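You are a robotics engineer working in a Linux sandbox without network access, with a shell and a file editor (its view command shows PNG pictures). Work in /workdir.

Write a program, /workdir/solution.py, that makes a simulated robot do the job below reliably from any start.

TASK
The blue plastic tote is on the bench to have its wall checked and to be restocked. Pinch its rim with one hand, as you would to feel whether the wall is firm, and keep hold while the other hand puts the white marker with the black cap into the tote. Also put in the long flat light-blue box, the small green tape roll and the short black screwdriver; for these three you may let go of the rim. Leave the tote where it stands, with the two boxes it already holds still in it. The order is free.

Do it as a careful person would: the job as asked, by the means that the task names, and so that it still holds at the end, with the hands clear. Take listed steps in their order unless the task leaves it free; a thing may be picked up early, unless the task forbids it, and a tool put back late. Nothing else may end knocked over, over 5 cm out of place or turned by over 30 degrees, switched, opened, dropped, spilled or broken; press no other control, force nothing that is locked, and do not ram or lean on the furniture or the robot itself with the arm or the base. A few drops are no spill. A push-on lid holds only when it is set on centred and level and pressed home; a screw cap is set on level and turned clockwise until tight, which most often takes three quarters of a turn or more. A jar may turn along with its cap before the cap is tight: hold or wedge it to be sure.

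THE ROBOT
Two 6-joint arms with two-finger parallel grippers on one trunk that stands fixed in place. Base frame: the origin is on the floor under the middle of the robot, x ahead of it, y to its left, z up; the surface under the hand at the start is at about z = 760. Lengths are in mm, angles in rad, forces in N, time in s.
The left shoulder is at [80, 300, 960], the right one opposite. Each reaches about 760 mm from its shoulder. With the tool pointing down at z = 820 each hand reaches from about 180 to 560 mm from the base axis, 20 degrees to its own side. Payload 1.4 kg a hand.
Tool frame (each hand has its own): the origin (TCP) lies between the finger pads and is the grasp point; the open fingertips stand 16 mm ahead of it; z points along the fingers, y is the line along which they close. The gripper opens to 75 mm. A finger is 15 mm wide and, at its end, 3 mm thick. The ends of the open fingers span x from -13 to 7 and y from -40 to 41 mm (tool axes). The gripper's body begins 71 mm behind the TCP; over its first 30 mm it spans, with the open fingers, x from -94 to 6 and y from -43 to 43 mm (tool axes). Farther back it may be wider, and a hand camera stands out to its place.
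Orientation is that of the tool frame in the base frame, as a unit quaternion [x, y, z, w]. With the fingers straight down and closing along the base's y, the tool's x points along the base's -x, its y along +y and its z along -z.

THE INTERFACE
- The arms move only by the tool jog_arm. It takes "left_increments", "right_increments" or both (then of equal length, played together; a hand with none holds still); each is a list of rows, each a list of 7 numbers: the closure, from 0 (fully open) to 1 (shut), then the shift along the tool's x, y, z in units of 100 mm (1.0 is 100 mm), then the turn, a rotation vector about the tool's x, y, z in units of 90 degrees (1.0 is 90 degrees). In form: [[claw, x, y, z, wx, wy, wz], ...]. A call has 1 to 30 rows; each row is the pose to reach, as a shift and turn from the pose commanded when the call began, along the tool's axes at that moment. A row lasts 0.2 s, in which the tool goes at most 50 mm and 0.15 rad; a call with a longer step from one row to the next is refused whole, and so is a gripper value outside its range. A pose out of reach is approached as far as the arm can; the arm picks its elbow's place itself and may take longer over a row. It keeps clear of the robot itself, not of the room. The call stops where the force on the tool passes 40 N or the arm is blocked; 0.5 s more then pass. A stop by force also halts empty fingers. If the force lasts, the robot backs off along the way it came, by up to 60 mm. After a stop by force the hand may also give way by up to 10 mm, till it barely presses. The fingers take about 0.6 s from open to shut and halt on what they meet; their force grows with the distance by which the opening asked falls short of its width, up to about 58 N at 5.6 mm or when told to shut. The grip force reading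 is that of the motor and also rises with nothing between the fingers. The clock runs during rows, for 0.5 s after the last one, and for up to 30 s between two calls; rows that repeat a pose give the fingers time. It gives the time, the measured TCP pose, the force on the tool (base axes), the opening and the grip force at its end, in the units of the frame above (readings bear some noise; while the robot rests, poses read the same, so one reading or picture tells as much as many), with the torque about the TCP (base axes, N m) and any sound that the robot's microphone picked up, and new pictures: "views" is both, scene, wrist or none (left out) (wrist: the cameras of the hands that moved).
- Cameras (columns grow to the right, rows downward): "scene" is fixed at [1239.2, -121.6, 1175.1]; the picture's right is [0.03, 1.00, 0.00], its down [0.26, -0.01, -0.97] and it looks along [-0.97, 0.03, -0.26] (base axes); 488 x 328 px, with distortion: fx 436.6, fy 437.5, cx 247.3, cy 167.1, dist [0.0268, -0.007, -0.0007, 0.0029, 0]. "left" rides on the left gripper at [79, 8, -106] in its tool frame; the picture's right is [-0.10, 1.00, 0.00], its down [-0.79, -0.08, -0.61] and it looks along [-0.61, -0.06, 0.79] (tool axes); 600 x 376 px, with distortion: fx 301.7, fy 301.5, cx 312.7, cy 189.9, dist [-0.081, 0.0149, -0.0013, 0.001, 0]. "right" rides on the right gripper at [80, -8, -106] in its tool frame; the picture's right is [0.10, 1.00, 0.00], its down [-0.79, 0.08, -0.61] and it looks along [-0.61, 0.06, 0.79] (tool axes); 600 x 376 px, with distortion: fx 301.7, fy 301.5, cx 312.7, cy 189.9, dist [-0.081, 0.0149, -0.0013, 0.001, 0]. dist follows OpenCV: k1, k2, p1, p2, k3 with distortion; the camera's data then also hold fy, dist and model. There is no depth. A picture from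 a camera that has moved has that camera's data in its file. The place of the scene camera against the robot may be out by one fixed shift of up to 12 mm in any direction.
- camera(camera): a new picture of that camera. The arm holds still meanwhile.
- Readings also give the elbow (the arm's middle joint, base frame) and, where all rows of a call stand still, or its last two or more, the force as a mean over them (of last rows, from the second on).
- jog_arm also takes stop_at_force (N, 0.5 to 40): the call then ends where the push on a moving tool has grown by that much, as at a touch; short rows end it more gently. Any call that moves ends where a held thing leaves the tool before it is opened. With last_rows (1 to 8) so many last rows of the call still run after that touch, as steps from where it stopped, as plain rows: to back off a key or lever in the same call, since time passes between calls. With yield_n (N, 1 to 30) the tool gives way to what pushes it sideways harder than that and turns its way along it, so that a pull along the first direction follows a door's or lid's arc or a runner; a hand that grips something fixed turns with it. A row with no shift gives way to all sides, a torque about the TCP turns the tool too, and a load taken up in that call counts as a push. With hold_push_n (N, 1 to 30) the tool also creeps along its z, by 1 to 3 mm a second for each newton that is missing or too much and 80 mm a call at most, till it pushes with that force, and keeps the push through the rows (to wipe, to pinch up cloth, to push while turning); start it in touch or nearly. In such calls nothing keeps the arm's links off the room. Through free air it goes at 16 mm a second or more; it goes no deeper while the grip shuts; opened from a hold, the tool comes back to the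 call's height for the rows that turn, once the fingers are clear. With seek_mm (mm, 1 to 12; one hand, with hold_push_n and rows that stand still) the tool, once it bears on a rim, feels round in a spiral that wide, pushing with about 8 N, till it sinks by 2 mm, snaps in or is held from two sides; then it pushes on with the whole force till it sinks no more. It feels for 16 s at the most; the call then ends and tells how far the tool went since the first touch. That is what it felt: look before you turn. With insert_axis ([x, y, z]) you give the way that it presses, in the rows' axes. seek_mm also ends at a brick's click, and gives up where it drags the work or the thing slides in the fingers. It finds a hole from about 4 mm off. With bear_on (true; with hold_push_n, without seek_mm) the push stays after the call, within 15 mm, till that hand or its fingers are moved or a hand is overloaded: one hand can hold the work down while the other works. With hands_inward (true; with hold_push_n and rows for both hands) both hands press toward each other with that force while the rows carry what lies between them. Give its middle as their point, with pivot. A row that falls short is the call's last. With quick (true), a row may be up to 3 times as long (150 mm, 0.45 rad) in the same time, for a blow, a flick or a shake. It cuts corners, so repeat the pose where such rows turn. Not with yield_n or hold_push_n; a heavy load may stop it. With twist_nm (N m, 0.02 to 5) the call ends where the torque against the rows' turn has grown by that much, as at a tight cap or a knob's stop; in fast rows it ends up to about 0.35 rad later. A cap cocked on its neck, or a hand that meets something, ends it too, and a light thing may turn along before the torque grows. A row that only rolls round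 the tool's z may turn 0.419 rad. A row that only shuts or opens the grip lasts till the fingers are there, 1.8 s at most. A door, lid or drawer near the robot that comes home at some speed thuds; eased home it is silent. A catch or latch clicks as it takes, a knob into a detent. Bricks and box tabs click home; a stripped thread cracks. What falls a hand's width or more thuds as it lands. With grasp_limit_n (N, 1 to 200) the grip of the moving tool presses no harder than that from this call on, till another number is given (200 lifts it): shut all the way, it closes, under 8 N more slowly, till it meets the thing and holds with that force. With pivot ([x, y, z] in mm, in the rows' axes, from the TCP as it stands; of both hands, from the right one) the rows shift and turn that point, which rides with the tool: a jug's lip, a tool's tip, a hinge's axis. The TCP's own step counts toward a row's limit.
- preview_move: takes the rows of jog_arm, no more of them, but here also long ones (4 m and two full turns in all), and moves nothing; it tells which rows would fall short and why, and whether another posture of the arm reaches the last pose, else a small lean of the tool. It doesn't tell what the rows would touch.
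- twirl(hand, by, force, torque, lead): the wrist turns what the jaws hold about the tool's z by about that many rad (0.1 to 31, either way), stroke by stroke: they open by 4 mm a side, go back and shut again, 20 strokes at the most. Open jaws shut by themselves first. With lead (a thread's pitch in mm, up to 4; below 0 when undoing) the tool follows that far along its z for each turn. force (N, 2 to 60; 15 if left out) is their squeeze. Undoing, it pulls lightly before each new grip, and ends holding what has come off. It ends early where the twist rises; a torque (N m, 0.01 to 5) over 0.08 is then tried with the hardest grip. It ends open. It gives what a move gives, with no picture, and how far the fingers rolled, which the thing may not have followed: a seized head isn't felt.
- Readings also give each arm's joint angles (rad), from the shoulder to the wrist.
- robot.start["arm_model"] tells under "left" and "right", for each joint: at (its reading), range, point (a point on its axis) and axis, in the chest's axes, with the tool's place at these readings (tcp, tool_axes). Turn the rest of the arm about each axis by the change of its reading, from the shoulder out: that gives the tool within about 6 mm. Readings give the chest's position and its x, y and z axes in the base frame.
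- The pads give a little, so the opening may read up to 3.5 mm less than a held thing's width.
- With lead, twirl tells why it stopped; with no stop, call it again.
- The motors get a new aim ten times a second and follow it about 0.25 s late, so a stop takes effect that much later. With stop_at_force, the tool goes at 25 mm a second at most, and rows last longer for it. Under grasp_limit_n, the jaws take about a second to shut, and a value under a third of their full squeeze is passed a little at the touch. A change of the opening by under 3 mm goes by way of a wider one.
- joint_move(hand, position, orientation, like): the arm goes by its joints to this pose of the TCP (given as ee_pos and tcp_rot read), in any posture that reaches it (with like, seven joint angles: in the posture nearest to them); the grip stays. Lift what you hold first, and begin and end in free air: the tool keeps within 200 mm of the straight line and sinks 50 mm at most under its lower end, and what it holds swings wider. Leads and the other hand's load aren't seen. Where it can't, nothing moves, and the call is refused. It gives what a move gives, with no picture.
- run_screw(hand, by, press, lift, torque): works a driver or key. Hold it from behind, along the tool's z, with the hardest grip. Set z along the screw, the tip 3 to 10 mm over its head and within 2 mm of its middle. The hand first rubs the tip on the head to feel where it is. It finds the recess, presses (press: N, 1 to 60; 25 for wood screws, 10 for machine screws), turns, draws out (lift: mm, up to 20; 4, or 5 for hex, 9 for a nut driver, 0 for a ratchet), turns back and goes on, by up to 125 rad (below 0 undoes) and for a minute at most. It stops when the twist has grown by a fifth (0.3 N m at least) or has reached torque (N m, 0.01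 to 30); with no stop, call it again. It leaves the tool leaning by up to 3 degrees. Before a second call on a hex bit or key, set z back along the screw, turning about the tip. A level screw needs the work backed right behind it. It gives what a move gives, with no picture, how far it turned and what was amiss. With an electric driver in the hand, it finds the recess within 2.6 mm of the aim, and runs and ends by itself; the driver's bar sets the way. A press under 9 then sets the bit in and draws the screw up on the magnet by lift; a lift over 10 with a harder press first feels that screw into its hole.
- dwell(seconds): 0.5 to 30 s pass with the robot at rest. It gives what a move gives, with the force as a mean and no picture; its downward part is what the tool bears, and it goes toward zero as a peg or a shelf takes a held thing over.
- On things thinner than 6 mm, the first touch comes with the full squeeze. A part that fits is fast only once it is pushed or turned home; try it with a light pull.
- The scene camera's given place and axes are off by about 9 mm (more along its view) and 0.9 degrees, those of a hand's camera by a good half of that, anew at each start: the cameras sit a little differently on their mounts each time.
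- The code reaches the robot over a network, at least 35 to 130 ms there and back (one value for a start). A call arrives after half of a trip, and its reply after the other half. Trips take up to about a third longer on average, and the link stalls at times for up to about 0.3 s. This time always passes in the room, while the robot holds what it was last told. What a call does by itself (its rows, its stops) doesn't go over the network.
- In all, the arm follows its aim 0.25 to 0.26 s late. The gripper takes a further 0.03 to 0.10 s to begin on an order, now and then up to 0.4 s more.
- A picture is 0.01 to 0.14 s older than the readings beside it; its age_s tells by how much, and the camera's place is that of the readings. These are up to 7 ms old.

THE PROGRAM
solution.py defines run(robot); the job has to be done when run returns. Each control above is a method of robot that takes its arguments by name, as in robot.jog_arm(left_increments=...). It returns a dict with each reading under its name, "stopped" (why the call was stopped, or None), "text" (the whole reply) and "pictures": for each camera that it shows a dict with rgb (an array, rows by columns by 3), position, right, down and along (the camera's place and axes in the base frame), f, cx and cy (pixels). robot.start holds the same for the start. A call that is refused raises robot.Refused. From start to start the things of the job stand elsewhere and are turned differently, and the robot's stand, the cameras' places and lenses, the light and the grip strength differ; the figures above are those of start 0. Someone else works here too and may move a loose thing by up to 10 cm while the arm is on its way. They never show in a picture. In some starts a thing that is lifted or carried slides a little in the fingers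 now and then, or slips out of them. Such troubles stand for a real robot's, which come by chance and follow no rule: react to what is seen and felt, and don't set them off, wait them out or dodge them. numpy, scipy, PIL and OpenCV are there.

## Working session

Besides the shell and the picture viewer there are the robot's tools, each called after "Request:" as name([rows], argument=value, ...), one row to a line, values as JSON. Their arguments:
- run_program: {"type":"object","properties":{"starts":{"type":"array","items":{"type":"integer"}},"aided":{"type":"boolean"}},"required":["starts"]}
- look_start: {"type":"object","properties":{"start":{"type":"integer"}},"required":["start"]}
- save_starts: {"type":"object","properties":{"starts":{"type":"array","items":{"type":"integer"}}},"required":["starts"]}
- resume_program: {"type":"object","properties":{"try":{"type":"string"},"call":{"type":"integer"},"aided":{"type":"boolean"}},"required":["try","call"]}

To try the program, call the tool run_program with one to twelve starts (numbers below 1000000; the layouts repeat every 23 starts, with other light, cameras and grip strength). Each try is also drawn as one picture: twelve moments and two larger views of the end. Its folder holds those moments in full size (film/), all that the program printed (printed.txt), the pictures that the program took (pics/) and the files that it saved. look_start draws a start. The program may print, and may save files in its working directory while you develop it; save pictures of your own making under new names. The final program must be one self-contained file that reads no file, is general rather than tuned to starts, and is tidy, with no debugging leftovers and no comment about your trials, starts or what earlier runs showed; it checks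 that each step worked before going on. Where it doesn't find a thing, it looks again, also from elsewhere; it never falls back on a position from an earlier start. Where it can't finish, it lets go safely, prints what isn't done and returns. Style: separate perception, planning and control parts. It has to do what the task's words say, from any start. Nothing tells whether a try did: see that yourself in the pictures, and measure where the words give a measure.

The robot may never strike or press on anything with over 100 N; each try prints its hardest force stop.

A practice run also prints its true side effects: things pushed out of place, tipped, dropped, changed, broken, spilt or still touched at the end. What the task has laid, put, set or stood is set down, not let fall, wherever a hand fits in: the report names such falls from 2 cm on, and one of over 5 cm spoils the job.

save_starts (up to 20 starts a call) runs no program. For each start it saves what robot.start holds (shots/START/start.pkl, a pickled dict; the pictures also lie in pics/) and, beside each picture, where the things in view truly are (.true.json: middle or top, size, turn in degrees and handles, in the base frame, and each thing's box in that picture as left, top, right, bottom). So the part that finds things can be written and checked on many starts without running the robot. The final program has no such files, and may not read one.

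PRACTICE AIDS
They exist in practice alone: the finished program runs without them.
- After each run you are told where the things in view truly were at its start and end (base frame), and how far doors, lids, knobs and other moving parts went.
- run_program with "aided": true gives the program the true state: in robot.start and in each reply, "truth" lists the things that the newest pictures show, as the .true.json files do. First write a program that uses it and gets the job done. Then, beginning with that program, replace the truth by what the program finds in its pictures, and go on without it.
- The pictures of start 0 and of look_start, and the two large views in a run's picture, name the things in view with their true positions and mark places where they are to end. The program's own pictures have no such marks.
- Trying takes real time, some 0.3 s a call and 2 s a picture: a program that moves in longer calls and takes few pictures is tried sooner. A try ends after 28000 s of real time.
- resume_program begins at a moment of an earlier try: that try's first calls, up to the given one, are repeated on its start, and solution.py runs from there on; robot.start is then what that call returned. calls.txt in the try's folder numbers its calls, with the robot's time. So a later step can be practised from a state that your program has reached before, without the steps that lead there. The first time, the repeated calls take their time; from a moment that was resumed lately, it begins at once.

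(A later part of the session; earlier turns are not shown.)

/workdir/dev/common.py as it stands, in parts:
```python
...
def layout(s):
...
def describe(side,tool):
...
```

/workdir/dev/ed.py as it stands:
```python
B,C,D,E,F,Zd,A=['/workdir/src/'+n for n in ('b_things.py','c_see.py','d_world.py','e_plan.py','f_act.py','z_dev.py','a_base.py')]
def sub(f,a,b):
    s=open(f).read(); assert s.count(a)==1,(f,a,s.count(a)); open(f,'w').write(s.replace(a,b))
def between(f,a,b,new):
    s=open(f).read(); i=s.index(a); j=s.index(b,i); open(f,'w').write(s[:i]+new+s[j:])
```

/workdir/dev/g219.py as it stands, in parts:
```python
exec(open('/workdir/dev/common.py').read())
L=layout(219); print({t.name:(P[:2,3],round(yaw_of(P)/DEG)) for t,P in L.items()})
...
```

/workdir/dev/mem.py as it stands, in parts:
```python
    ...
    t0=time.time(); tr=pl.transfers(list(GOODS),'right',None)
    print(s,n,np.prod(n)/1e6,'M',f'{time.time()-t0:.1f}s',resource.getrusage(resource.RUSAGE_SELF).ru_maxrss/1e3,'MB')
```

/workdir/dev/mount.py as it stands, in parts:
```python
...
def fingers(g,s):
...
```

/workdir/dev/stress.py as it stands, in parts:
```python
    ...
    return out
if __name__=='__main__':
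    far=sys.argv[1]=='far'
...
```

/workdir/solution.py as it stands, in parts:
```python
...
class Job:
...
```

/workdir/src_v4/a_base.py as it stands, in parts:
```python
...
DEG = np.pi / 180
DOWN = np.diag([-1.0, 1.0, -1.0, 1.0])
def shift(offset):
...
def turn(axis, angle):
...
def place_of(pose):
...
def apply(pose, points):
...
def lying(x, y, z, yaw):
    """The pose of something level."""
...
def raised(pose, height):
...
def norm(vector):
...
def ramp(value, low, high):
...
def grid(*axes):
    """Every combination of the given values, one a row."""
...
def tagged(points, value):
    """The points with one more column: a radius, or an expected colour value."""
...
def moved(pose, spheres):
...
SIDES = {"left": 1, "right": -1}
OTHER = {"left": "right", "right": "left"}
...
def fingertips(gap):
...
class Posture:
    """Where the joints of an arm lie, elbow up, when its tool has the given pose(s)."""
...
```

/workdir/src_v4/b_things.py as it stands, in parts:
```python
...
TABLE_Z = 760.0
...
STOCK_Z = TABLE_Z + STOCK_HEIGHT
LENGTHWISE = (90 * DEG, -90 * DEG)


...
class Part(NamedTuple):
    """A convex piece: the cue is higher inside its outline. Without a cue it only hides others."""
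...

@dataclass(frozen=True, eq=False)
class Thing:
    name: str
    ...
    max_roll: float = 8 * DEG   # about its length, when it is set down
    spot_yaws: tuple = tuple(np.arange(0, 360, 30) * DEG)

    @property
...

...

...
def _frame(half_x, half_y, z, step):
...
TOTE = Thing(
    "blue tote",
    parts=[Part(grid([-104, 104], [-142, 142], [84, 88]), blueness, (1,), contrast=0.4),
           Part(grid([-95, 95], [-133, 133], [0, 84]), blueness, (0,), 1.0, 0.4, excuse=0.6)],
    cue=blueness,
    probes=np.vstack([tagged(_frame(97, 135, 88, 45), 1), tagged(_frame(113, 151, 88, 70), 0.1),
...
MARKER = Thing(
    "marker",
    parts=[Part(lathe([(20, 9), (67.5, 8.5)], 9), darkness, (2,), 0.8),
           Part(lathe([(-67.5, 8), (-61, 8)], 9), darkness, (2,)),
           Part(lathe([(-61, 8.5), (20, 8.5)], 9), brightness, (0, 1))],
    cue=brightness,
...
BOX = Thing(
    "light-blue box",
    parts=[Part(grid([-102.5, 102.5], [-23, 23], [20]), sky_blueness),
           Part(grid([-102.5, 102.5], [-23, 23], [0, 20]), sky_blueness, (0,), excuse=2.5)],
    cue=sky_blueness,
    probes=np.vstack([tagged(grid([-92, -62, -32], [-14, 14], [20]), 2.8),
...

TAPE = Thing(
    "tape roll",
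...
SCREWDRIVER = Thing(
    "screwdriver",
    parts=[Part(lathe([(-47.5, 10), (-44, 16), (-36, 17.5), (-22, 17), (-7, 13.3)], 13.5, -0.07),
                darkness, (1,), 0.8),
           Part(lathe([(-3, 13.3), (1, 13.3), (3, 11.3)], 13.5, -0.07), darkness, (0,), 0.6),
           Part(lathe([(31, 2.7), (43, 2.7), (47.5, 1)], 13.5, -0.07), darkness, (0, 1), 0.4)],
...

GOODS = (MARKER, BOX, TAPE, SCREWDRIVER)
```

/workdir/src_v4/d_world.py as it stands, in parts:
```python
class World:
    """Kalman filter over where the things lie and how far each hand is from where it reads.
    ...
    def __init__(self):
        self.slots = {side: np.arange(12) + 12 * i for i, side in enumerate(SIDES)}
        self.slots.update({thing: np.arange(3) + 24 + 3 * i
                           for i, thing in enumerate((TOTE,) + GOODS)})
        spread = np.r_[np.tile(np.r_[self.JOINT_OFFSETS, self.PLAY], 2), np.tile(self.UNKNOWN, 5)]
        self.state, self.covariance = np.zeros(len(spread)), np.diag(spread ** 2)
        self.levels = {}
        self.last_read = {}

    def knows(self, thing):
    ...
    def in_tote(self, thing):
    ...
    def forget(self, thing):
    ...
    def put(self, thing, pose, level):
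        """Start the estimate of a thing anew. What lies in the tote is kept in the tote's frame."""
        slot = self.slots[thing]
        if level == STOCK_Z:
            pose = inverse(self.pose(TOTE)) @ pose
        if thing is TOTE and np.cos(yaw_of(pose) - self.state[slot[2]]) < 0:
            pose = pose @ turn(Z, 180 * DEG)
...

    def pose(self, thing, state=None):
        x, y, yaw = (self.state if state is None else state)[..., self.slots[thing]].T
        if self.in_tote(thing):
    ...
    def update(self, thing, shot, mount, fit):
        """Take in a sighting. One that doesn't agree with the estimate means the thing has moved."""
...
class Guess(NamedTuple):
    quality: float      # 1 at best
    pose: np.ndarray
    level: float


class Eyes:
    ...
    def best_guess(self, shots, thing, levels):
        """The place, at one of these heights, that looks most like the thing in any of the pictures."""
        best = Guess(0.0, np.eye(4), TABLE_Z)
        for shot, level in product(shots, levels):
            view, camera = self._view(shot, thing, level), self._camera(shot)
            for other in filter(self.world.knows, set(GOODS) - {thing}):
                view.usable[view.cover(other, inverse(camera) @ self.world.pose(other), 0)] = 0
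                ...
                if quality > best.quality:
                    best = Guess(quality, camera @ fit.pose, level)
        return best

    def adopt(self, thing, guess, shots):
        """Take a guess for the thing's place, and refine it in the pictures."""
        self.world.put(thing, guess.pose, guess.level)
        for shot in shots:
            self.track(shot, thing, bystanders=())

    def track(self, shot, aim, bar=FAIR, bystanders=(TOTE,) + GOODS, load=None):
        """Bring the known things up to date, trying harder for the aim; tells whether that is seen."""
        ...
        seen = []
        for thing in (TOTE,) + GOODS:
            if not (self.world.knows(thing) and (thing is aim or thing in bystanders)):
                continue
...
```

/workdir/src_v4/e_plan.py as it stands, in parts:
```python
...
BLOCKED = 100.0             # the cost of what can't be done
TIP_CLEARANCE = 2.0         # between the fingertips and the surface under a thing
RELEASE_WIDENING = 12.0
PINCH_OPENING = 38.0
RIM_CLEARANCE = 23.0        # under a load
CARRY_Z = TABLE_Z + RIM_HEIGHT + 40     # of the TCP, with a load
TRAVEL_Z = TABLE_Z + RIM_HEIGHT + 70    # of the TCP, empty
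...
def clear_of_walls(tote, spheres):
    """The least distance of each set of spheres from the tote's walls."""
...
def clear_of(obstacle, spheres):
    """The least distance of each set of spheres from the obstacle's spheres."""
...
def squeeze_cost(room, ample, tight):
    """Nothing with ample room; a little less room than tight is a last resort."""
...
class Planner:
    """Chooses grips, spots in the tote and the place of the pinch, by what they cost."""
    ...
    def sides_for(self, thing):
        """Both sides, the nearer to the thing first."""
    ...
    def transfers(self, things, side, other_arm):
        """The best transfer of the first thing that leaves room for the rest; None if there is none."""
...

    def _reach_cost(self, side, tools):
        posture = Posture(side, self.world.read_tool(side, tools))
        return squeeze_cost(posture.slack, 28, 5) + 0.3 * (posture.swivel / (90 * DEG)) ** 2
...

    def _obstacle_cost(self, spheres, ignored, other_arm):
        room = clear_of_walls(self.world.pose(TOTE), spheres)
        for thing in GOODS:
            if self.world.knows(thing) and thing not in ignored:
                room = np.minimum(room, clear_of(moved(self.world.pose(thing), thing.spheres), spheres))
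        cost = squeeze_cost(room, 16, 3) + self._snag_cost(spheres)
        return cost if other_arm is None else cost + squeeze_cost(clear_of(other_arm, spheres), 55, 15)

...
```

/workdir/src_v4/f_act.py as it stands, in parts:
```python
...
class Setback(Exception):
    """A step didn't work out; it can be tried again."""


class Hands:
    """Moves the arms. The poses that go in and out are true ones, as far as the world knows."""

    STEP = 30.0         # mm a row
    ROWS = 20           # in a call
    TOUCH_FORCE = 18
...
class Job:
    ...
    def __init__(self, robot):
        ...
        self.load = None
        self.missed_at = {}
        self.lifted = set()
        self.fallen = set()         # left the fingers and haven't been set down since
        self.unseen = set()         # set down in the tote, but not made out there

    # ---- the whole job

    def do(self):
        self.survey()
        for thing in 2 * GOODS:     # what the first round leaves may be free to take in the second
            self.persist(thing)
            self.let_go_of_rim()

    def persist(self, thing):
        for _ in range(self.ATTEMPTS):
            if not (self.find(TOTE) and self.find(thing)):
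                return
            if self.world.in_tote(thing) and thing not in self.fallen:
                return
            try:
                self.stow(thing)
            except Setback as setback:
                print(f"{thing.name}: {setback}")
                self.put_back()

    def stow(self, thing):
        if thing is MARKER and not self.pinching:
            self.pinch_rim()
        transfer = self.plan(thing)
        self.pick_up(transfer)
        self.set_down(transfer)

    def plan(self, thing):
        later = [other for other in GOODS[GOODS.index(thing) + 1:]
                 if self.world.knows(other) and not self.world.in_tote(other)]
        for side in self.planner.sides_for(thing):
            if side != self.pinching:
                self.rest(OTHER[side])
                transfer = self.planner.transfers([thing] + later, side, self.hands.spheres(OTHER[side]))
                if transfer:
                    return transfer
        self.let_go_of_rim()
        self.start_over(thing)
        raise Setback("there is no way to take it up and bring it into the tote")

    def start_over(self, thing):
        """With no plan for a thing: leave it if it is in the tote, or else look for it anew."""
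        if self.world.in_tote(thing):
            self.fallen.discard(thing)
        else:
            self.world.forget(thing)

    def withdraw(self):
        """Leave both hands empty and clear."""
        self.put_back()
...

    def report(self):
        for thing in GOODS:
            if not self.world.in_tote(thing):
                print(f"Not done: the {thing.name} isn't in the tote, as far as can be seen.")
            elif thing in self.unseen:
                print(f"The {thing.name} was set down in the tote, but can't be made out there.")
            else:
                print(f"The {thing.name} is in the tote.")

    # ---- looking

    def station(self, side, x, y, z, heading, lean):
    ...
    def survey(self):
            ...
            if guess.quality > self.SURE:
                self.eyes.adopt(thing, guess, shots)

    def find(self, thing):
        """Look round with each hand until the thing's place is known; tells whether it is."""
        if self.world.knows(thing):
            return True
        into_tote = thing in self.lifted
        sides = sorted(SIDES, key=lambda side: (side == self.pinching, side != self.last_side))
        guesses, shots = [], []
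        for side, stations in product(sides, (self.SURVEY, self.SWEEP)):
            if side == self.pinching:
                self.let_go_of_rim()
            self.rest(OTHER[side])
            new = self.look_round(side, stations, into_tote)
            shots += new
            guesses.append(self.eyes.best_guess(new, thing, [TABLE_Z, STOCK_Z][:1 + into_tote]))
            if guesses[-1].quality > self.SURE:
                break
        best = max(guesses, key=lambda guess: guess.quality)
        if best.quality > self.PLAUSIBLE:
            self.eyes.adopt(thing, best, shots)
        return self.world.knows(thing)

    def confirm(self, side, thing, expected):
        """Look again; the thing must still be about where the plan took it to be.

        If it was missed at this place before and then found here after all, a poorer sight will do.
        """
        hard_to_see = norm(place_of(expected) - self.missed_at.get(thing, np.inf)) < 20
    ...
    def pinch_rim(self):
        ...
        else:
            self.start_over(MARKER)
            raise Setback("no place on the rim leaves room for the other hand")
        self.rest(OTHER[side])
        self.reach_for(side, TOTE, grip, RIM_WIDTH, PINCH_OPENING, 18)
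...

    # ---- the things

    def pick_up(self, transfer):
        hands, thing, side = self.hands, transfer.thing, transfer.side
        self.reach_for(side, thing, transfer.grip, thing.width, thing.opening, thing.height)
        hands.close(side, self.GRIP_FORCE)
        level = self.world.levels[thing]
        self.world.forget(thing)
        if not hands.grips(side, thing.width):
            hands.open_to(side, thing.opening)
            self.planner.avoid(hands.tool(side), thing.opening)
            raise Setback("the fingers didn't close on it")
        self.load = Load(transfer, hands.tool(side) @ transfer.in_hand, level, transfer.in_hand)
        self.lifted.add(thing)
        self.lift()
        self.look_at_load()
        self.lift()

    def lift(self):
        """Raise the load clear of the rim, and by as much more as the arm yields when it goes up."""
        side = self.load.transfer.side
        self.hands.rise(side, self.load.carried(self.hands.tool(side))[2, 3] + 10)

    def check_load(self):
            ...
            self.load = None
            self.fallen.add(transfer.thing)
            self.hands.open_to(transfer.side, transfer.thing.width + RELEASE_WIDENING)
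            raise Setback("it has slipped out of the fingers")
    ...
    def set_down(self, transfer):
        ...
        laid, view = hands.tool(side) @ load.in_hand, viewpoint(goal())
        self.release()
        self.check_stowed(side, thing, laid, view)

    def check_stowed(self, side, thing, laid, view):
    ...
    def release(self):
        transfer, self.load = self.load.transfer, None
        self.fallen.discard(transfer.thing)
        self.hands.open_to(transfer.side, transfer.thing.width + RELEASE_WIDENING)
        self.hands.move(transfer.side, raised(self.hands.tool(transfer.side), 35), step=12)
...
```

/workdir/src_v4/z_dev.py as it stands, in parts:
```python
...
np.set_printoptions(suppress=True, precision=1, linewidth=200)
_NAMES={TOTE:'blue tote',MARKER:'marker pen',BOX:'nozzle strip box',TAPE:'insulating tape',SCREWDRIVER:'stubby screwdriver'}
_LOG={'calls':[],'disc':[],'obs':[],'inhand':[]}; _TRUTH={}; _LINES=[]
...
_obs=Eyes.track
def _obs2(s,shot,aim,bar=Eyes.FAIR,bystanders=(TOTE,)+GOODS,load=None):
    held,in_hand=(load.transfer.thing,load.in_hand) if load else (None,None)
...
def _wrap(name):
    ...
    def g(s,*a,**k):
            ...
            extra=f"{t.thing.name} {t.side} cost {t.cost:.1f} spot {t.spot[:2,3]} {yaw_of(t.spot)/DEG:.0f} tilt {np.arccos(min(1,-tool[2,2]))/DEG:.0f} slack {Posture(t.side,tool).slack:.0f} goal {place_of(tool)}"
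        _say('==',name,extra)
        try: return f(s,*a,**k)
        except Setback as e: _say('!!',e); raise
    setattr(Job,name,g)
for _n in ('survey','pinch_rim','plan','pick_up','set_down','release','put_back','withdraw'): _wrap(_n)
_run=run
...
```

View /workdir/dev/m.png

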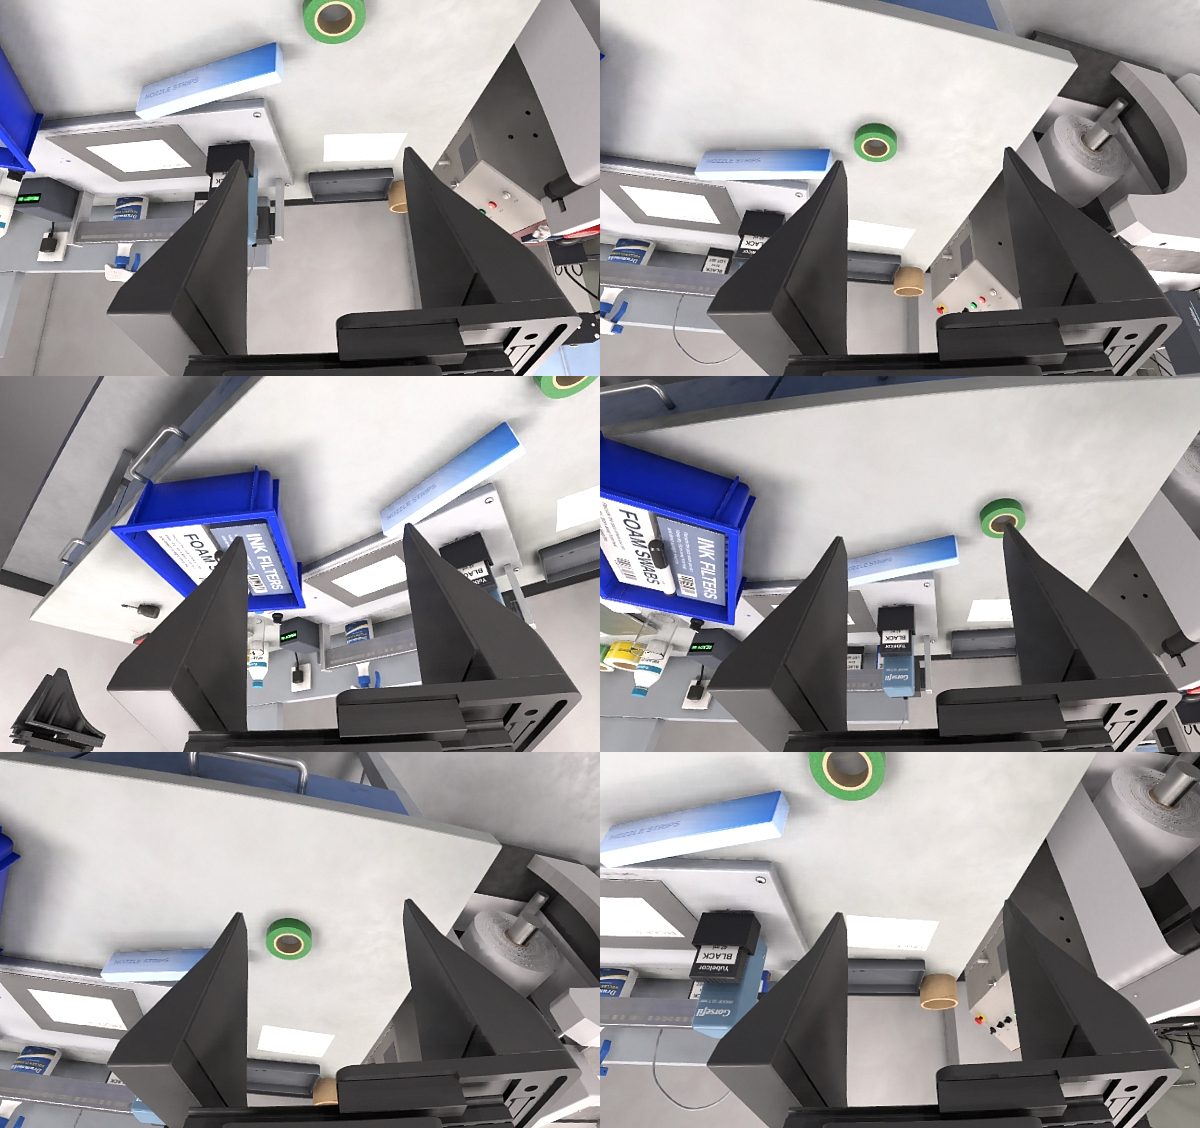

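```bash
cd /workdir; cat > dev/e1.py <<'E'
exec(open('/workdir/dev/ed.py').read())
# models
sub(B,'''    spot_yaws: tuple = tuple(np.arange(0, 360, 30) * DEG)
''','''    spot_yaws: tuple = ALL_ROUND
    push_ways: tuple = ALL_ROUND
''')
sub(B,'''LENGTHWISE = (90 * DEG, -90 * DEG)
''','''SQUARE = (90 * DEG, -90 * DEG)
ALL_ROUND = tuple(np.arange(0, 360, 30) * DEG)
''')
s=open(B).read().replace('LENGTHWISE','SQUARE'); open(B,'w').write(s)
sub(B,'''TAPE = Thing(''','''# A box that has slipped from the fingers may come to stand on its narrow side.
BOX_ON_EDGE = Thing(
    "light-blue box on its edge",
    parts=[Part(grid([-102.5, 102.5], [-10, 10], [0, 46]), sky_blueness)],
    cue=sky_blueness,
    probes=np.vstack([tagged(grid([-92, -62, -32, 0, 32, 62, 92], [0], [15, 35]), 2.8),
                      tagged(_frame(116, 44, 23, 36), 1.8)]),
    search_yaws=np.arange(0, 180, 6) * DEG,
    spheres=tagged(grid(np.linspace(-92, 92, 11), [0], [38]), 11),
    width=20, push_ways=SQUARE)

TAPE = Thing(''')
sub(B,'''GOODS = (MARKER, BOX, TAPE, SCREWDRIVER)
''','''GOODS = (MARKER, BOX, TAPE, SCREWDRIVER)
UPENDED = {BOX: BOX_ON_EDGE}
LOOSE = GOODS + tuple(UPENDED.values())
THINGS = (TOTE,) + LOOSE
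''')
# world
sub(D,'''        self.slots.update({thing: np.arange(3) + 24 + 3 * i
                           for i, thing in enumerate((TOTE,) + GOODS)})
        spread = np.r_[np.tile(np.r_[self.JOINT_OFFSETS, self.PLAY], 2), np.tile(self.UNKNOWN, 5)]
''','''        self.slots.update({thing: np.arange(3) + 24 + 3 * i for i, thing in enumerate(THINGS)})
        spread = np.r_[np.tile(np.r_[self.JOINT_OFFSETS, self.PLAY], 2),
                       np.tile(self.UNKNOWN, len(THINGS))]
''')
sub(D,'''        self.levels = {}
''','''        self.levels = {}
        self.first_places = {}
''')
sub(D,'''        slot = self.slots[thing]
        if level == STOCK_Z:
''','''        slot = self.slots[thing]
        self.first_places.setdefault(thing, place_of(pose))
        if level == STOCK_Z:
''')
sub(D,'''    def pose(self, thing, state=None):
''','''    def others(self, *things):
        """The loose things whose place is known, but for these."""
        return [other for other in LOOSE if self.knows(other) and other not in things]

    def pose(self, thing, state=None):
''')
sub(D,'''    quality: float      # 1 at best
    pose: np.ndarray
''','''    quality: float      # 1 at best
    thing: Thing
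    pose: np.ndarray
''')
sub(D,"best = Guess(0.0, np.eye(4), TABLE_Z)","best = Guess(0.0, thing, np.eye(4), TABLE_Z)")
sub(D,"for other in filter(self.world.knows, set(GOODS) - {thing}):","for other in self.world.others(thing):")
sub(D,"best = Guess(quality, camera @ fit.pose, level)","best = Guess(quality, thing, camera @ fit.pose, level)")
sub(D,'''    def adopt(self, thing, guess, shots):
        """Take a guess for the thing's place, and refine it in the pictures."""
        self.world.put(thing, guess.pose, guess.level)
        for shot in shots:
            self.track(shot, thing, bystanders=())
''','''    def adopt(self, guess, shots):
        """Take a guess for the thing's place, and refine it in the pictures."""
        self.world.put(guess.thing, guess.pose, guess.level)
        for shot in shots:
            self.track(shot, guess.thing, bystanders=())
''')
sub(D,"bystanders=(TOTE,) + GOODS,","bystanders=THINGS,")
sub(D,"        for thing in (TOTE,) + GOODS:\n","        for thing in THINGS:\n")
# planner
sub(E,'''PINCH_OPENING = 38.0
''','''PINCH_OPENING = 38.0
NUDGE_OPENING, NUDGE_STROKE = 1.0, 60.0
''')
sub(E,'''@dataclass
class Load:''','''class Nudge(NamedTuple):
    thing: Thing
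    side: str
    start: np.ndarray       # the tool's poses in the thing's frame, as it lies
    end: np.ndarray
    cost: float


@dataclass
class Load:''')
sub(E,'''    def _reach_cost(self, side, tools):
''','''    def transfer_cost(self, thing):
        """What the best transfer of a thing would cost if both hands were free."""
        costs = (self._options(thing, side, None, [thing]).cost for side in self.sides_for(thing))
        return next((cost.min() for cost in costs if len(cost)), BLOCKED)

    def nudge(self, thing, side, other_arm, home):
        """The best stroke of the shut fingertips that brings a thing into the open, or tips it over."""
        pose = self.world.pose(thing)
        index, heading, gap = grid(range(len(thing.spheres)), thing.push_ways, [7, 12, 18]).T
        sphere, way = thing.spheres[index.astype(int)], turn(Z, heading)[:, :3, 0]
        tips = sphere[:, :3] - way * (sphere[:, 3] + gap)[:, None] - 3 * Z
        # The farther from its middle it is pushed, the more it turns and the less it shifts.
        lever = np.cross(tips, way)[:, 2] / (0.3 * thing.length)
        pushed = pose @ shift(way * NUDGE_STROKE / (1 + lever[:, None] ** 2))
        gain = self._confinement(thing, pose, home) - self._confinement(thing, pushed, home)
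        useful = gain > 0.5 if thing in GOODS else np.abs(lever) < 0.4
        keep = np.flatnonzero(useful & (clear_of(thing.spheres, tagged(tips, 0)[:, None]) > 0.7 * gap))
        if not len(keep):
            return None
        k, yaw, roll, pitch = grid(keep, [90, 180, 270], range(-30, 31, 10), [-15, 0, 15, 30]).T
        k = k.astype(int)
        starts = (lying(*tips[k].T, heading[k] + yaw * DEG) @ turn(X, roll * DEG)
                  @ turn(Y, -pitch * DEG) @ DOWN @ shift(-fingertips(0).mean(0)))
        ends = shift(way[k] * (gap[k] + NUDGE_STROKE)[:, None]) @ starts
        cost = (roll / 25) ** 2 + (pitch / 30) ** 2 - gain[k]
        for tools, ignored in ((pose @ starts, []), (pose @ ends, [thing])):
            spheres = Posture(side, tools).spheres(NUDGE_OPENING)
            cost += self._reach_cost(side, raised(tools, 25))
            cost += self._obstacle_cost(spheres, ignored, other_arm)
        best = cost.argmin()
        return Nudge(thing, side, starts[best], ends[best], cost[best]) if cost[best] < 40 else None

    def _confinement(self, thing, poses, home):
        """How hemmed in a thing would lie, and how far from the strip of bench known to be free."""
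        middle = moved(poses, np.array([[0, 0, 10, thing.width / 2]]))
        strip = np.mean([place[0] for place in self.world.first_places.values()])
        astray = norm(place_of(poses)[..., :2] - [(strip + home[0]) / 2, home[1]])
        return 5 * ramp(self._room(middle, [thing]), 80, 0) + astray / 40

    def _reach_cost(self, side, tools):
''')
sub(E,'''    def _obstacle_cost(self, spheres, ignored, other_arm):
        room = clear_of_walls(self.world.pose(TOTE), spheres)
        for thing in GOODS:
            if self.world.knows(thing) and thing not in ignored:
                room = np.minimum(room, clear_of(moved(self.world.pose(thing), thing.spheres), spheres))
        cost = squeeze_cost(room, 16, 3) + self._snag_cost(spheres)
''','''    def _room(self, spheres, ignored):
        room = clear_of_walls(self.world.pose(TOTE), spheres)
        for thing in self.world.others(*ignored):
            room = np.minimum(room, clear_of(moved(self.world.pose(thing), thing.spheres), spheres))
        return room

    def _obstacle_cost(self, spheres, ignored, other_arm):
        cost = squeeze_cost(self._room(spheres, ignored), 16, 3) + self._snag_cost(spheres)
''')
E
python dev/e1.py; cat > dev/tn.py <<'E'
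exec(open('/workdir/dev/common.py').read())
def world(L):
    w=World()
    for th,P in L.items(): w.put(th,P,760.)
    return w
def show(pl,th,home):
    w=pl.world; t0=time.time(); print(th.name,'transfer cost',pl.transfer_cost(th) if th in GOODS else None,f'{time.time()-t0:.1f}s')
    for side in pl.sides_for(th):
        t0=time.time(); n=pl.nudge(th,side,None,home)
        if n is None: print(' ',side,None,f'{time.time()-t0:.1f}s'); continue
        a,b=w.pose(th)@n.start,w.pose(th)@n.end; tip=apply(n.start,fingertips(0)).mean(0)
        print(' ',f'cost {n.cost:.1f} tip {tip} stroke {place_of(b)-place_of(a)}',describe(side,a),f'room {pl._room(Posture(side,a).spheres(1),[th]):.0f} {time.time()-t0:.1f}s')
if __name__=='__main__':
    L=layout(219); w=world(L); w.put(MARKER,lying(539,-205,760,13*DEG),760.); show(Planner(w),MARKER,w.first_places[MARKER])
    L=layout(222); w=world(L); w.forget(BOX); w.put(BOX_ON_EDGE,lying(518,228,760,104*DEG),760.); print(w.first_places[BOX]); show(Planner(w),BOX_ON_EDGE,w.first_places[BOX])
E
python dev/tn.py
```

```text
marker transfer cost 100.0 0.1s
  cost 0.9 tip [-82.4  13.5   6. ] stroke [ 74.6 -22.8   0. ] r (454,-216) swiv -108 tilt 15 slack  20 room 13 1.4s
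  left None 1.4s
[496. 229. 760.]
light-blue box on its edge transfer cost None 0.0s
  cost 0.2 tip [ 18.4 -29.   35. ] stroke [-75.7 -18.9   0. ] l (539,252) swiv   19 tilt 15 slack  49 room 129 0.3s
  right None 0.3s
```

```bash
cd /workdir; cat > dev/e2.py <<'E'
exec(open('/workdir/dev/ed.py').read())
sub(E,'''        lever = np.cross(tips, way)[:, 2] / (0.3 * thing.length)
        pushed = pose @ shift(way * NUDGE_STROKE / (1 + lever[:, None] ** 2))
''','''        lever = np.abs(np.cross(tips, way)[:, 2]) / (thing.length / 2)
        pushed = pose @ shift(way * NUDGE_STROKE / (1 + lever[:, None]))
''')
sub(E,"useful = gain > 0.5 if thing in GOODS else np.abs(lever) < 0.4","useful = gain > 1 if thing in GOODS else lever < 0.1")
sub(E,"return 5 * ramp(self._room(middle, [thing]), 80, 0) + astray / 40","return 12 * ramp(self._room(middle, [thing]), 80, 0) + astray / 20")
# control
between(F,"        self.missed_at = {}\n","    def plan(self, thing):",'''        self.missed_at = {}
        self.lifted = set()
        self.stowed = set()         # set down in the tote, and not taken up since
        self.unseen = set()         # set down in the tote, but not made out there

    # ---- the whole job

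    def do(self):
        self.survey()
        for thing in 2 * GOODS:     # what the first round leaves may be free to take in the second
            self.persist(thing)
            self.let_go_of_rim()

    def persist(self, thing):
        attempts = self.ATTEMPTS
        while self.find(TOTE) and (found := self.find(thing)) and not self.done(thing) and attempts > 0:
            try:
                self.make_room(thing, found)
                self.stow(thing)
                attempts -= 1
            except Setback as setback:
                print(f"{thing.name}: {setback}")
                attempts -= setback.weight
                self.put_back()

    def done(self, thing):
        return thing in self.stowed and self.world.in_tote(thing)

    def stow(self, thing):
        if thing is MARKER and not self.pinching:
            self.pinch_rim()
        transfer = self.plan(thing)
        self.pick_up(transfer)
        self.set_down(transfer)

''')
between(F,"    def plan(self, thing):","    def withdraw(self):",'''    def plan(self, thing):
        rest = [other for other in self.world.others(thing) if not self.world.in_tote(other)]
        for side in self.free_sides(thing):
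            transfer = self.planner.transfers([thing] + rest, side, self.hands.spheres(OTHER[side]))
            if transfer:
                return transfer
        raise self.impasse(thing, "there is no way to take it up and bring it into the tote")

    def free_sides(self, thing):
        """The hands that could reach for a thing, the nearer first, each with the other out of its way."""
        for side in self.planner.sides_for(thing):
            if side != self.pinching:
                self.rest(OTHER[side])
                yield side

    def impasse(self, thing, why):
        """With no plan for a thing, both hands are freed and it is looked for anew."""
        self.let_go_of_rim()
        self.world.forget(thing)
        return Impasse(why)

''')
between(F,"    def report(self):","    # ---- looking",'''    def report(self):
        for thing in GOODS:
            if not self.done(thing):
                seems = "seems to have fallen into" if self.world.in_tote(thing) else "isn't seen in"
                print(f"Not done: the {thing.name} {seems} the tote.")
            elif thing in self.unseen:
                print(f"The {thing.name} was set down in the tote, but can't be made out there.")
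            else:
                print(f"The {thing.name} is in the tote.")

''')
sub(F,"self.eyes.adopt(thing, guess, shots)","self.eyes.adopt(guess, shots)")
between(F,"    def find(self, thing):","    def confirm(self",'''    def find(self, thing):
        """Look round until the thing's place is known; gives the model of how it lies, or None."""
        handled = thing in self.lifted      # and so may be in the tote, or on its edge
        models = [thing, UPENDED[thing]] if handled and thing in UPENDED else [thing]
        if not any(map(self.world.knows, models)):
            self.look_for(models, handled)
        return next(filter(self.world.knows, models), None)

    def look_for(self, models, into_tote):
        sides = sorted(SIDES, key=lambda side: (side == self.pinching, side != self.last_side))
        levels = [TABLE_Z, STOCK_Z] if into_tote else [TABLE_Z]
        guesses, shots = [], []
        for side, stations in product(sides, (self.SURVEY, self.SWEEP)):
            if side == self.pinching:
                self.let_go_of_rim()
            self.rest(OTHER[side])
            new = self.look_round(side, stations, into_tote)
            shots += new
            guesses += [self.eyes.best_guess(new, model, levels) for model in models]
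            best = max(guesses, key=lambda guess: guess.quality)
            if best.quality > self.SURE:
                break
        if best.quality > self.PLAUSIBLE:
            self.eyes.adopt(best, shots)

''')
sub(F,'''            self.start_over(MARKER)
            raise Setback("no place on the rim leaves room for the other hand")
''','''            raise self.impasse(MARKER, "no place on the rim leaves room for the other hand")
''')
sub(F,'''    # ---- the things

''','''    # ---- the things

    def make_room(self, thing, found):
        """Where a thing is hard to grip as it lies, or stands on its edge, push it with shut fingers."""
        upended = found is not thing
        if not upended and (self.world.in_tote(thing) or self.planner.transfer_cost(thing) < AWKWARD):
            return
        for side in self.free_sides(found):
            nudge = self.planner.nudge(found, side, self.hands.spheres(OTHER[side]),
                                       self.world.first_places[thing])
            if nudge:
                self.push(nudge)
                raise Setback("it had to be tipped over" if upended else "it had to be pushed clear")
        if upended:
            raise self.impasse(found, "there is no way to tip it over")

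    def push(self, nudge):
        self.reach_for(nudge.side, nudge.thing, nudge.start, 0, NUDGE_OPENING, 18)
        end = self.world.pose(nudge.thing) @ nudge.end
        self.world.forget(nudge.thing)
        self.hands.move(nudge.side, end, step=8, stop_at_force=Hands.TOUCH_FORCE)

''')
sub(F,'''        self.lifted.add(thing)
''','''        self.lifted.add(thing)
        self.stowed.discard(thing)
''')
sub(F,"            self.fallen.add(transfer.thing)\n","")
sub(F,"        self.fallen.discard(transfer.thing)\n","")
sub(F,'''        self.release()
        self.check_stowed(''','''        self.release()
        self.stowed.add(thing)
        self.check_stowed(''')
sub(F,'''    """A step didn't work out; it can be tried again."""
''','''    """A step didn't work out; it can be tried again."""
    weight = 1      # the attempts that it uses up


class Impasse(Setback):
    """There is no plan for a step, and only a fresh look might give one."""
    weight = 3
''')
sub(E,"TIP_CLEARANCE = 2.0 ","AWKWARD = 12.0              # the cost from which a grip is a last resort\nTIP_CLEARANCE = 2.0 ")
sub(Zd,"SCREWDRIVER:'stubby screwdriver'}","SCREWDRIVER:'stubby screwdriver',BOX_ON_EDGE:'nozzle strip box'}")
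sub(Zd,"bystanders=(TOTE,)+GOODS,","bystanders=THINGS,")
sub(Zd,"'put_back','withdraw')","'put_back','withdraw','push')")
sub(Zd,"        _say('==',name,extra)\n","""        if a and isinstance(a[0],Nudge):
            t=a[0]; P=s.world.pose(t.thing); tool=P@t.start
            extra=f"{t.thing.name} {t.side} cost {t.cost:.1f} tip {apply(t.start,fingertips(0)).mean(0)} stroke {place_of(P@t.end)-place_of(tool)} tilt {np.arccos(min(1,-tool[2,2]))/DEG:.0f} slack {Posture(t.side,tool).slack:.0f} goal {place_of(tool)}"
        _say('==',name,extra)
""")
E
python dev/e2.py; python dev/tn.py; grep -h "== pick_up" runs/01[2-5]*/trace.txt | sed 's/.*cost \([0-9.]*\).*/\1/' | sort -n | awk '{a[NR]=$1} END{print NR, a[int(NR*.5)], a[int(NR*.9)], a[int(NR*.97)], a[NR-2],a[NR-1], a[NR]}'; grep "== pick_up" runs/0*/trace.txt | awk '{for(i=1;i<=NF;i++) if($i=="cost" && $(i+1)>7) print}' | cut -c1-170 | tail -20
```

```text
marker transfer cost 100.0 0.1s
  cost -0.1 tip [-82.4  13.5   6. ] stroke [ 74.6 -22.8   0. ] r (454,-216) swiv -108 tilt 15 slack  20 room 13 1.3s
  left None 1.2s
[496. 229. 760.]
light-blue box on its edge transfer cost None 0.0s
  cost -0.1 tip [ -0. -29.  35.] stroke [-75.7 -18.9   0. ] l (544,234) swiv   21 tilt 15 slack  43 room 133 0.1s
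  right None 0.1s
154 2.2 3.7 4.5 6.5 7.5 7.6
runs/008_start20/trace.txt:== pick_up screwdriver right cost 7.4 spot [-21.8 -44. ] 90 tilt 17 slack 52 goal [495.1 -55.4 845.2]
runs/009_start101/trace.txt:== pick_up screwdriver right cost 11.1 spot [ 66.3 -22. ] 90 tilt 31 slack 35 goal [495.6  71.  851.1]
runs/010_start111/trace.txt:== pick_up tape roll left cost 8.4 spot [36. 66.] -90 tilt 30 slack 39 goal [504.1  -8.1 845.4]
runs/014_start126/trace.txt:== pick_up marker right cost 7.5 spot [  2.5 -22. ] 90 tilt 22 slack 24 goal [543.4   8.3 844.1]
runs/014_start126/trace.txt:== pick_up light-blue box left cost 7.6 spot [49.4  0. ] -90 tilt 41 slack 28 goal [582.8  71.5 844.7]
```

```bash
cd /workdir; cat > dev/tn2.py <<'E'
exec(open('/workdir/dev/tn.py').read().split("if __name__")[0])
import re,textwrap
src=open('/workdir/src/e_plan.py').read(); i=src.index('    def nudge('); j=src.index('        best = cost.argmin()',i)
exec(textwrap.dedent(src[i:j]+"        return locals()\n").replace('def nudge','def nudge_dbg'))
def table(pl,th,side,home):
    v=nudge_dbg(pl,th,side,None,home); cost,k=v['cost'],v['k']; key=v['index'][k]*1000+np.round(v['heading'][k]/DEG)
    rows=[np.flatnonzero(key==u)[cost[key==u].argmin()] for u in np.unique(key)]
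    for r in sorted(rows,key=lambda r:cost[r])[:10]:
        T=v['pose']@v['starts'][r]; sp=Posture(side,T).spheres(1)
        print(f"cost {cost[r]:.1f} gain {v['gain'][k[r]]:.1f} tip {v['tips'][k[r]]} head {v['heading'][k[r]]/DEG:.0f} gap {v['gap'][k[r]]} yaw {v['yaw'][r]} roll {v['roll'][r]} pitch {v['pitch'][r]} wall {pl._room(sp,[th]):.1f} all {pl._room(sp,[]):.1f}",describe(side,T))
if __name__=='__main__':
    L=layout(219); w=world(L); w.put(MARKER,lying(539,-205,760,13*DEG),760.); table(Planner(w),MARKER,'right',w.first_places[MARKER])
E
python dev/tn2.py
```

```text
cost -0.1 gain 1.7 tip [-82.4  13.5   6. ] head 330 gap 18.0 yaw 270.0 roll 0.0 pitch -15.0 wall 12.9 all 12.9 r (454,-216) swiv -108 tilt 15 slack  20
cost 2.7 gain 6.2 tip [-59.  21.   6.] head 270 gap 12.0 yaw 90.0 roll 30.0 pitch 15.0 wall 2.4 all 1.6 r (476,-206) swiv    5 tilt 33 slack  98
cost 5.5 gain 4.6 tip [-69.5  18.2   6. ] head 300 gap 12.0 yaw 90.0 roll 30.0 pitch 30.0 wall 3.2 all 1.5 r (467,-213) swiv   34 tilt 41 slack  87
cost 7.5 gain 6.6 tip [-48.5  18.2   6. ] head 240 gap 12.0 yaw 90.0 roll 30.0 pitch 15.0 wall 1.5 all -0.1 r (483,-205) swiv  -28 tilt 33 slack 147
cost 89.1 gain 11.4 tip [ 8.  13.9  6. ] head 240 gap 7.0 yaw 90.0 roll 10.0 pitch 15.0 wall -19.7 all -19.7 r (540,-192) swiv  -28 tilt 18 slack  63
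cost 89.1 gain 11.3 tip [ 0. 27.  6.] head 270 gap 18.0 yaw 90.0 roll 10.0 pitch 15.0 wall -21.6 all -21.6 r (531,-182) swiv   -0 tilt 18 slack  51
cost 91.3 gain 9.2 tip [-11.7  13.9   6. ] head 240 gap 7.0 yaw 90.0 roll 10.0 pitch 15.0 wall -15.3 all -15.3 r (521,-196) swiv  -28 tilt 18 slack  82
cost 91.3 gain 9.2 tip [27.7 13.9  6. ] head 240 gap 7.0 yaw 90.0 roll 10.0 pitch 15.0 wall -22.2 all -22.2 r (559,-187) swiv  -28 tilt 18 slack  43
cost 91.4 gain 8.9 tip [-19.7  16.    6. ] head 270 gap 7.0 yaw 90.0 roll 0.0 pitch 15.0 wall -21.5 all -21.5 r (514,-194) swiv   -0 tilt 15 slack  71
cost 92.3 gain 8.9 tip [19.7 16.   6. ] head 270 gap 7.0 yaw 90.0 roll 0.0 pitch 30.0 wall -17.9 all -17.9 r (548,-186) swiv   -0 tilt 30 slack 100
```

```bash
cd /workdir; cat > build.sh <<'E'
#!/bin/bash
# build.sh final | dev [hook files]
cd /workdir
cat src/[a-y]_*.py > solution.py
if [ "$1" = dev ]; then shift; cat src/z_dev.py "$@" >> solution.py; fi
python -c "import solution" && wc -l solution.py
E
cat > dev/h_marker.py <<'E'

def _do(s):
    s.survey(); s.world.first_places[MARKER]=np.array([505.,-289,760]); s.persist(MARKER)
Job.do=_do
E
./build.sh dev dev/h_marker.py
```

```text
1769 solution.py
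```

Request:
resume_program(try="017_start219", call=60, aided=true)

```text
start 219: the program ran to its end; ended at 376 s after 160 calls; force stops 0; side effects: none; picture: runs/019_start219/film.png
truly, at the start (base frame, mm): marker pen middle [505.0, -289.0, 769.0], turned 11.0 degrees; blue tote middle [540.0, -50.0, 804.0], turned 0.0 degrees; nozzle strip box middle [572.0, 171.0, 770.0], turned 162.0 degrees; insulating tape middle [623.0, 471.0, 769.0], turned -37.0 degrees; stubby screwdriver middle [548.0, -370.0, 776.0], turned -159.0 degrees; filter box middle [497.0, -40.0, 795.0], turned 90.0 degrees; tool drawer middle [530.0, 310.0, 609.0], slid to 0.0 (shut 0.0, open 340.0); lint-free foam pad middle [685.0, -375.0, 776.0]; swab box middle [583.0, -50.0, 795.0], turned 90.0 degrees; cartridge drawer middle [530.0, -140.0, 609.0], slid to 0.0 (shut 0.0, open 340.0); blue print button middle [735.0, -262.0, 788.0], slid to -0.0 (shut 0.0, open 4.0); ink cartridge middle [777.0, 210.0, 835.0], turned -90.0 degrees; proof printer power switch middle [800.0, -262.0, 790.0], turned to 90.0 degrees (shut 0.0, open 90.0); tape drawer middle [530.0, -590.0, 609.0], slid to 0.0 (shut 0.0, open 340.0); lab beaker middle [820.0, -380.0, 807.0], turned -90.0 degrees; bench scale middle [770.0, -520.0, 769.0], turned -90.0 degrees
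truly, at the end (base frame, mm): marker pen middle [539.0, -206.0, 770.0], turned 12.0 degrees; blue tote middle [541.0, -52.0, 804.0], turned 0.0 degrees; nozzle strip box middle [572.0, 171.0, 770.0], turned 162.0 degrees; insulating tape middle [623.0, 471.0, 769.0], turned -37.0 degrees; stubby screwdriver middle [548.0, -370.0, 776.0], turned -159.0 degrees; filter box middle [498.0, -42.0, 795.0], turned 90.0 degrees
truly, parts that move: tool drawer slides from 0 (shut) to 340 (open) mm: 0 at the start, 0 to 0 on the way, 0 at the end; cartridge drawer slides from 0 (shut) to 340 (open) mm: 0 at the start, 0 to 0 on the way, 0 at the end; blue print button slides from 0 (shut) to 4 (open) mm: -0 at the start, -0 to -0 on the way, -0 at the end; proof printer power switch turns from 0 (shut) to 90 (open) degrees: 90 at the start, 90 to 90 on the way, 90 at the end; tape drawer slides from 0 (shut) to 340 (open) mm: 0 at the start, 0 to 0 on the way, 0 at the end; proof head slides from 0 (shut) to 350 (open) mm: 0 at the start, 0 to 0 on the way, 0 at the end; bench scale tare button slides from 0 (shut) to 2 (open) mm: -0 at the start, -0 to -0 on the way, -0 at the end
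marker: the marker isn't seen where it was
marker: the marker isn't seen where it was
marker: the marker isn't seen where it was
marker: the marker lies 33 mm and 14 degrees from where it was thought to be
marker: the marker lies 35 mm and 14 degrees from where it was thought to be
marker: the marker isn't seen where it was
marker: the marker isn't seen where it was
marker: the marker isn't seen where it was
Not done: the marker isn't seen in the tote.
Not done: the light-blue box isn't seen in the tote.
Not done: the tape roll isn't seen in the tote.
Not done: the screwdriver isn't seen in the tote.
```

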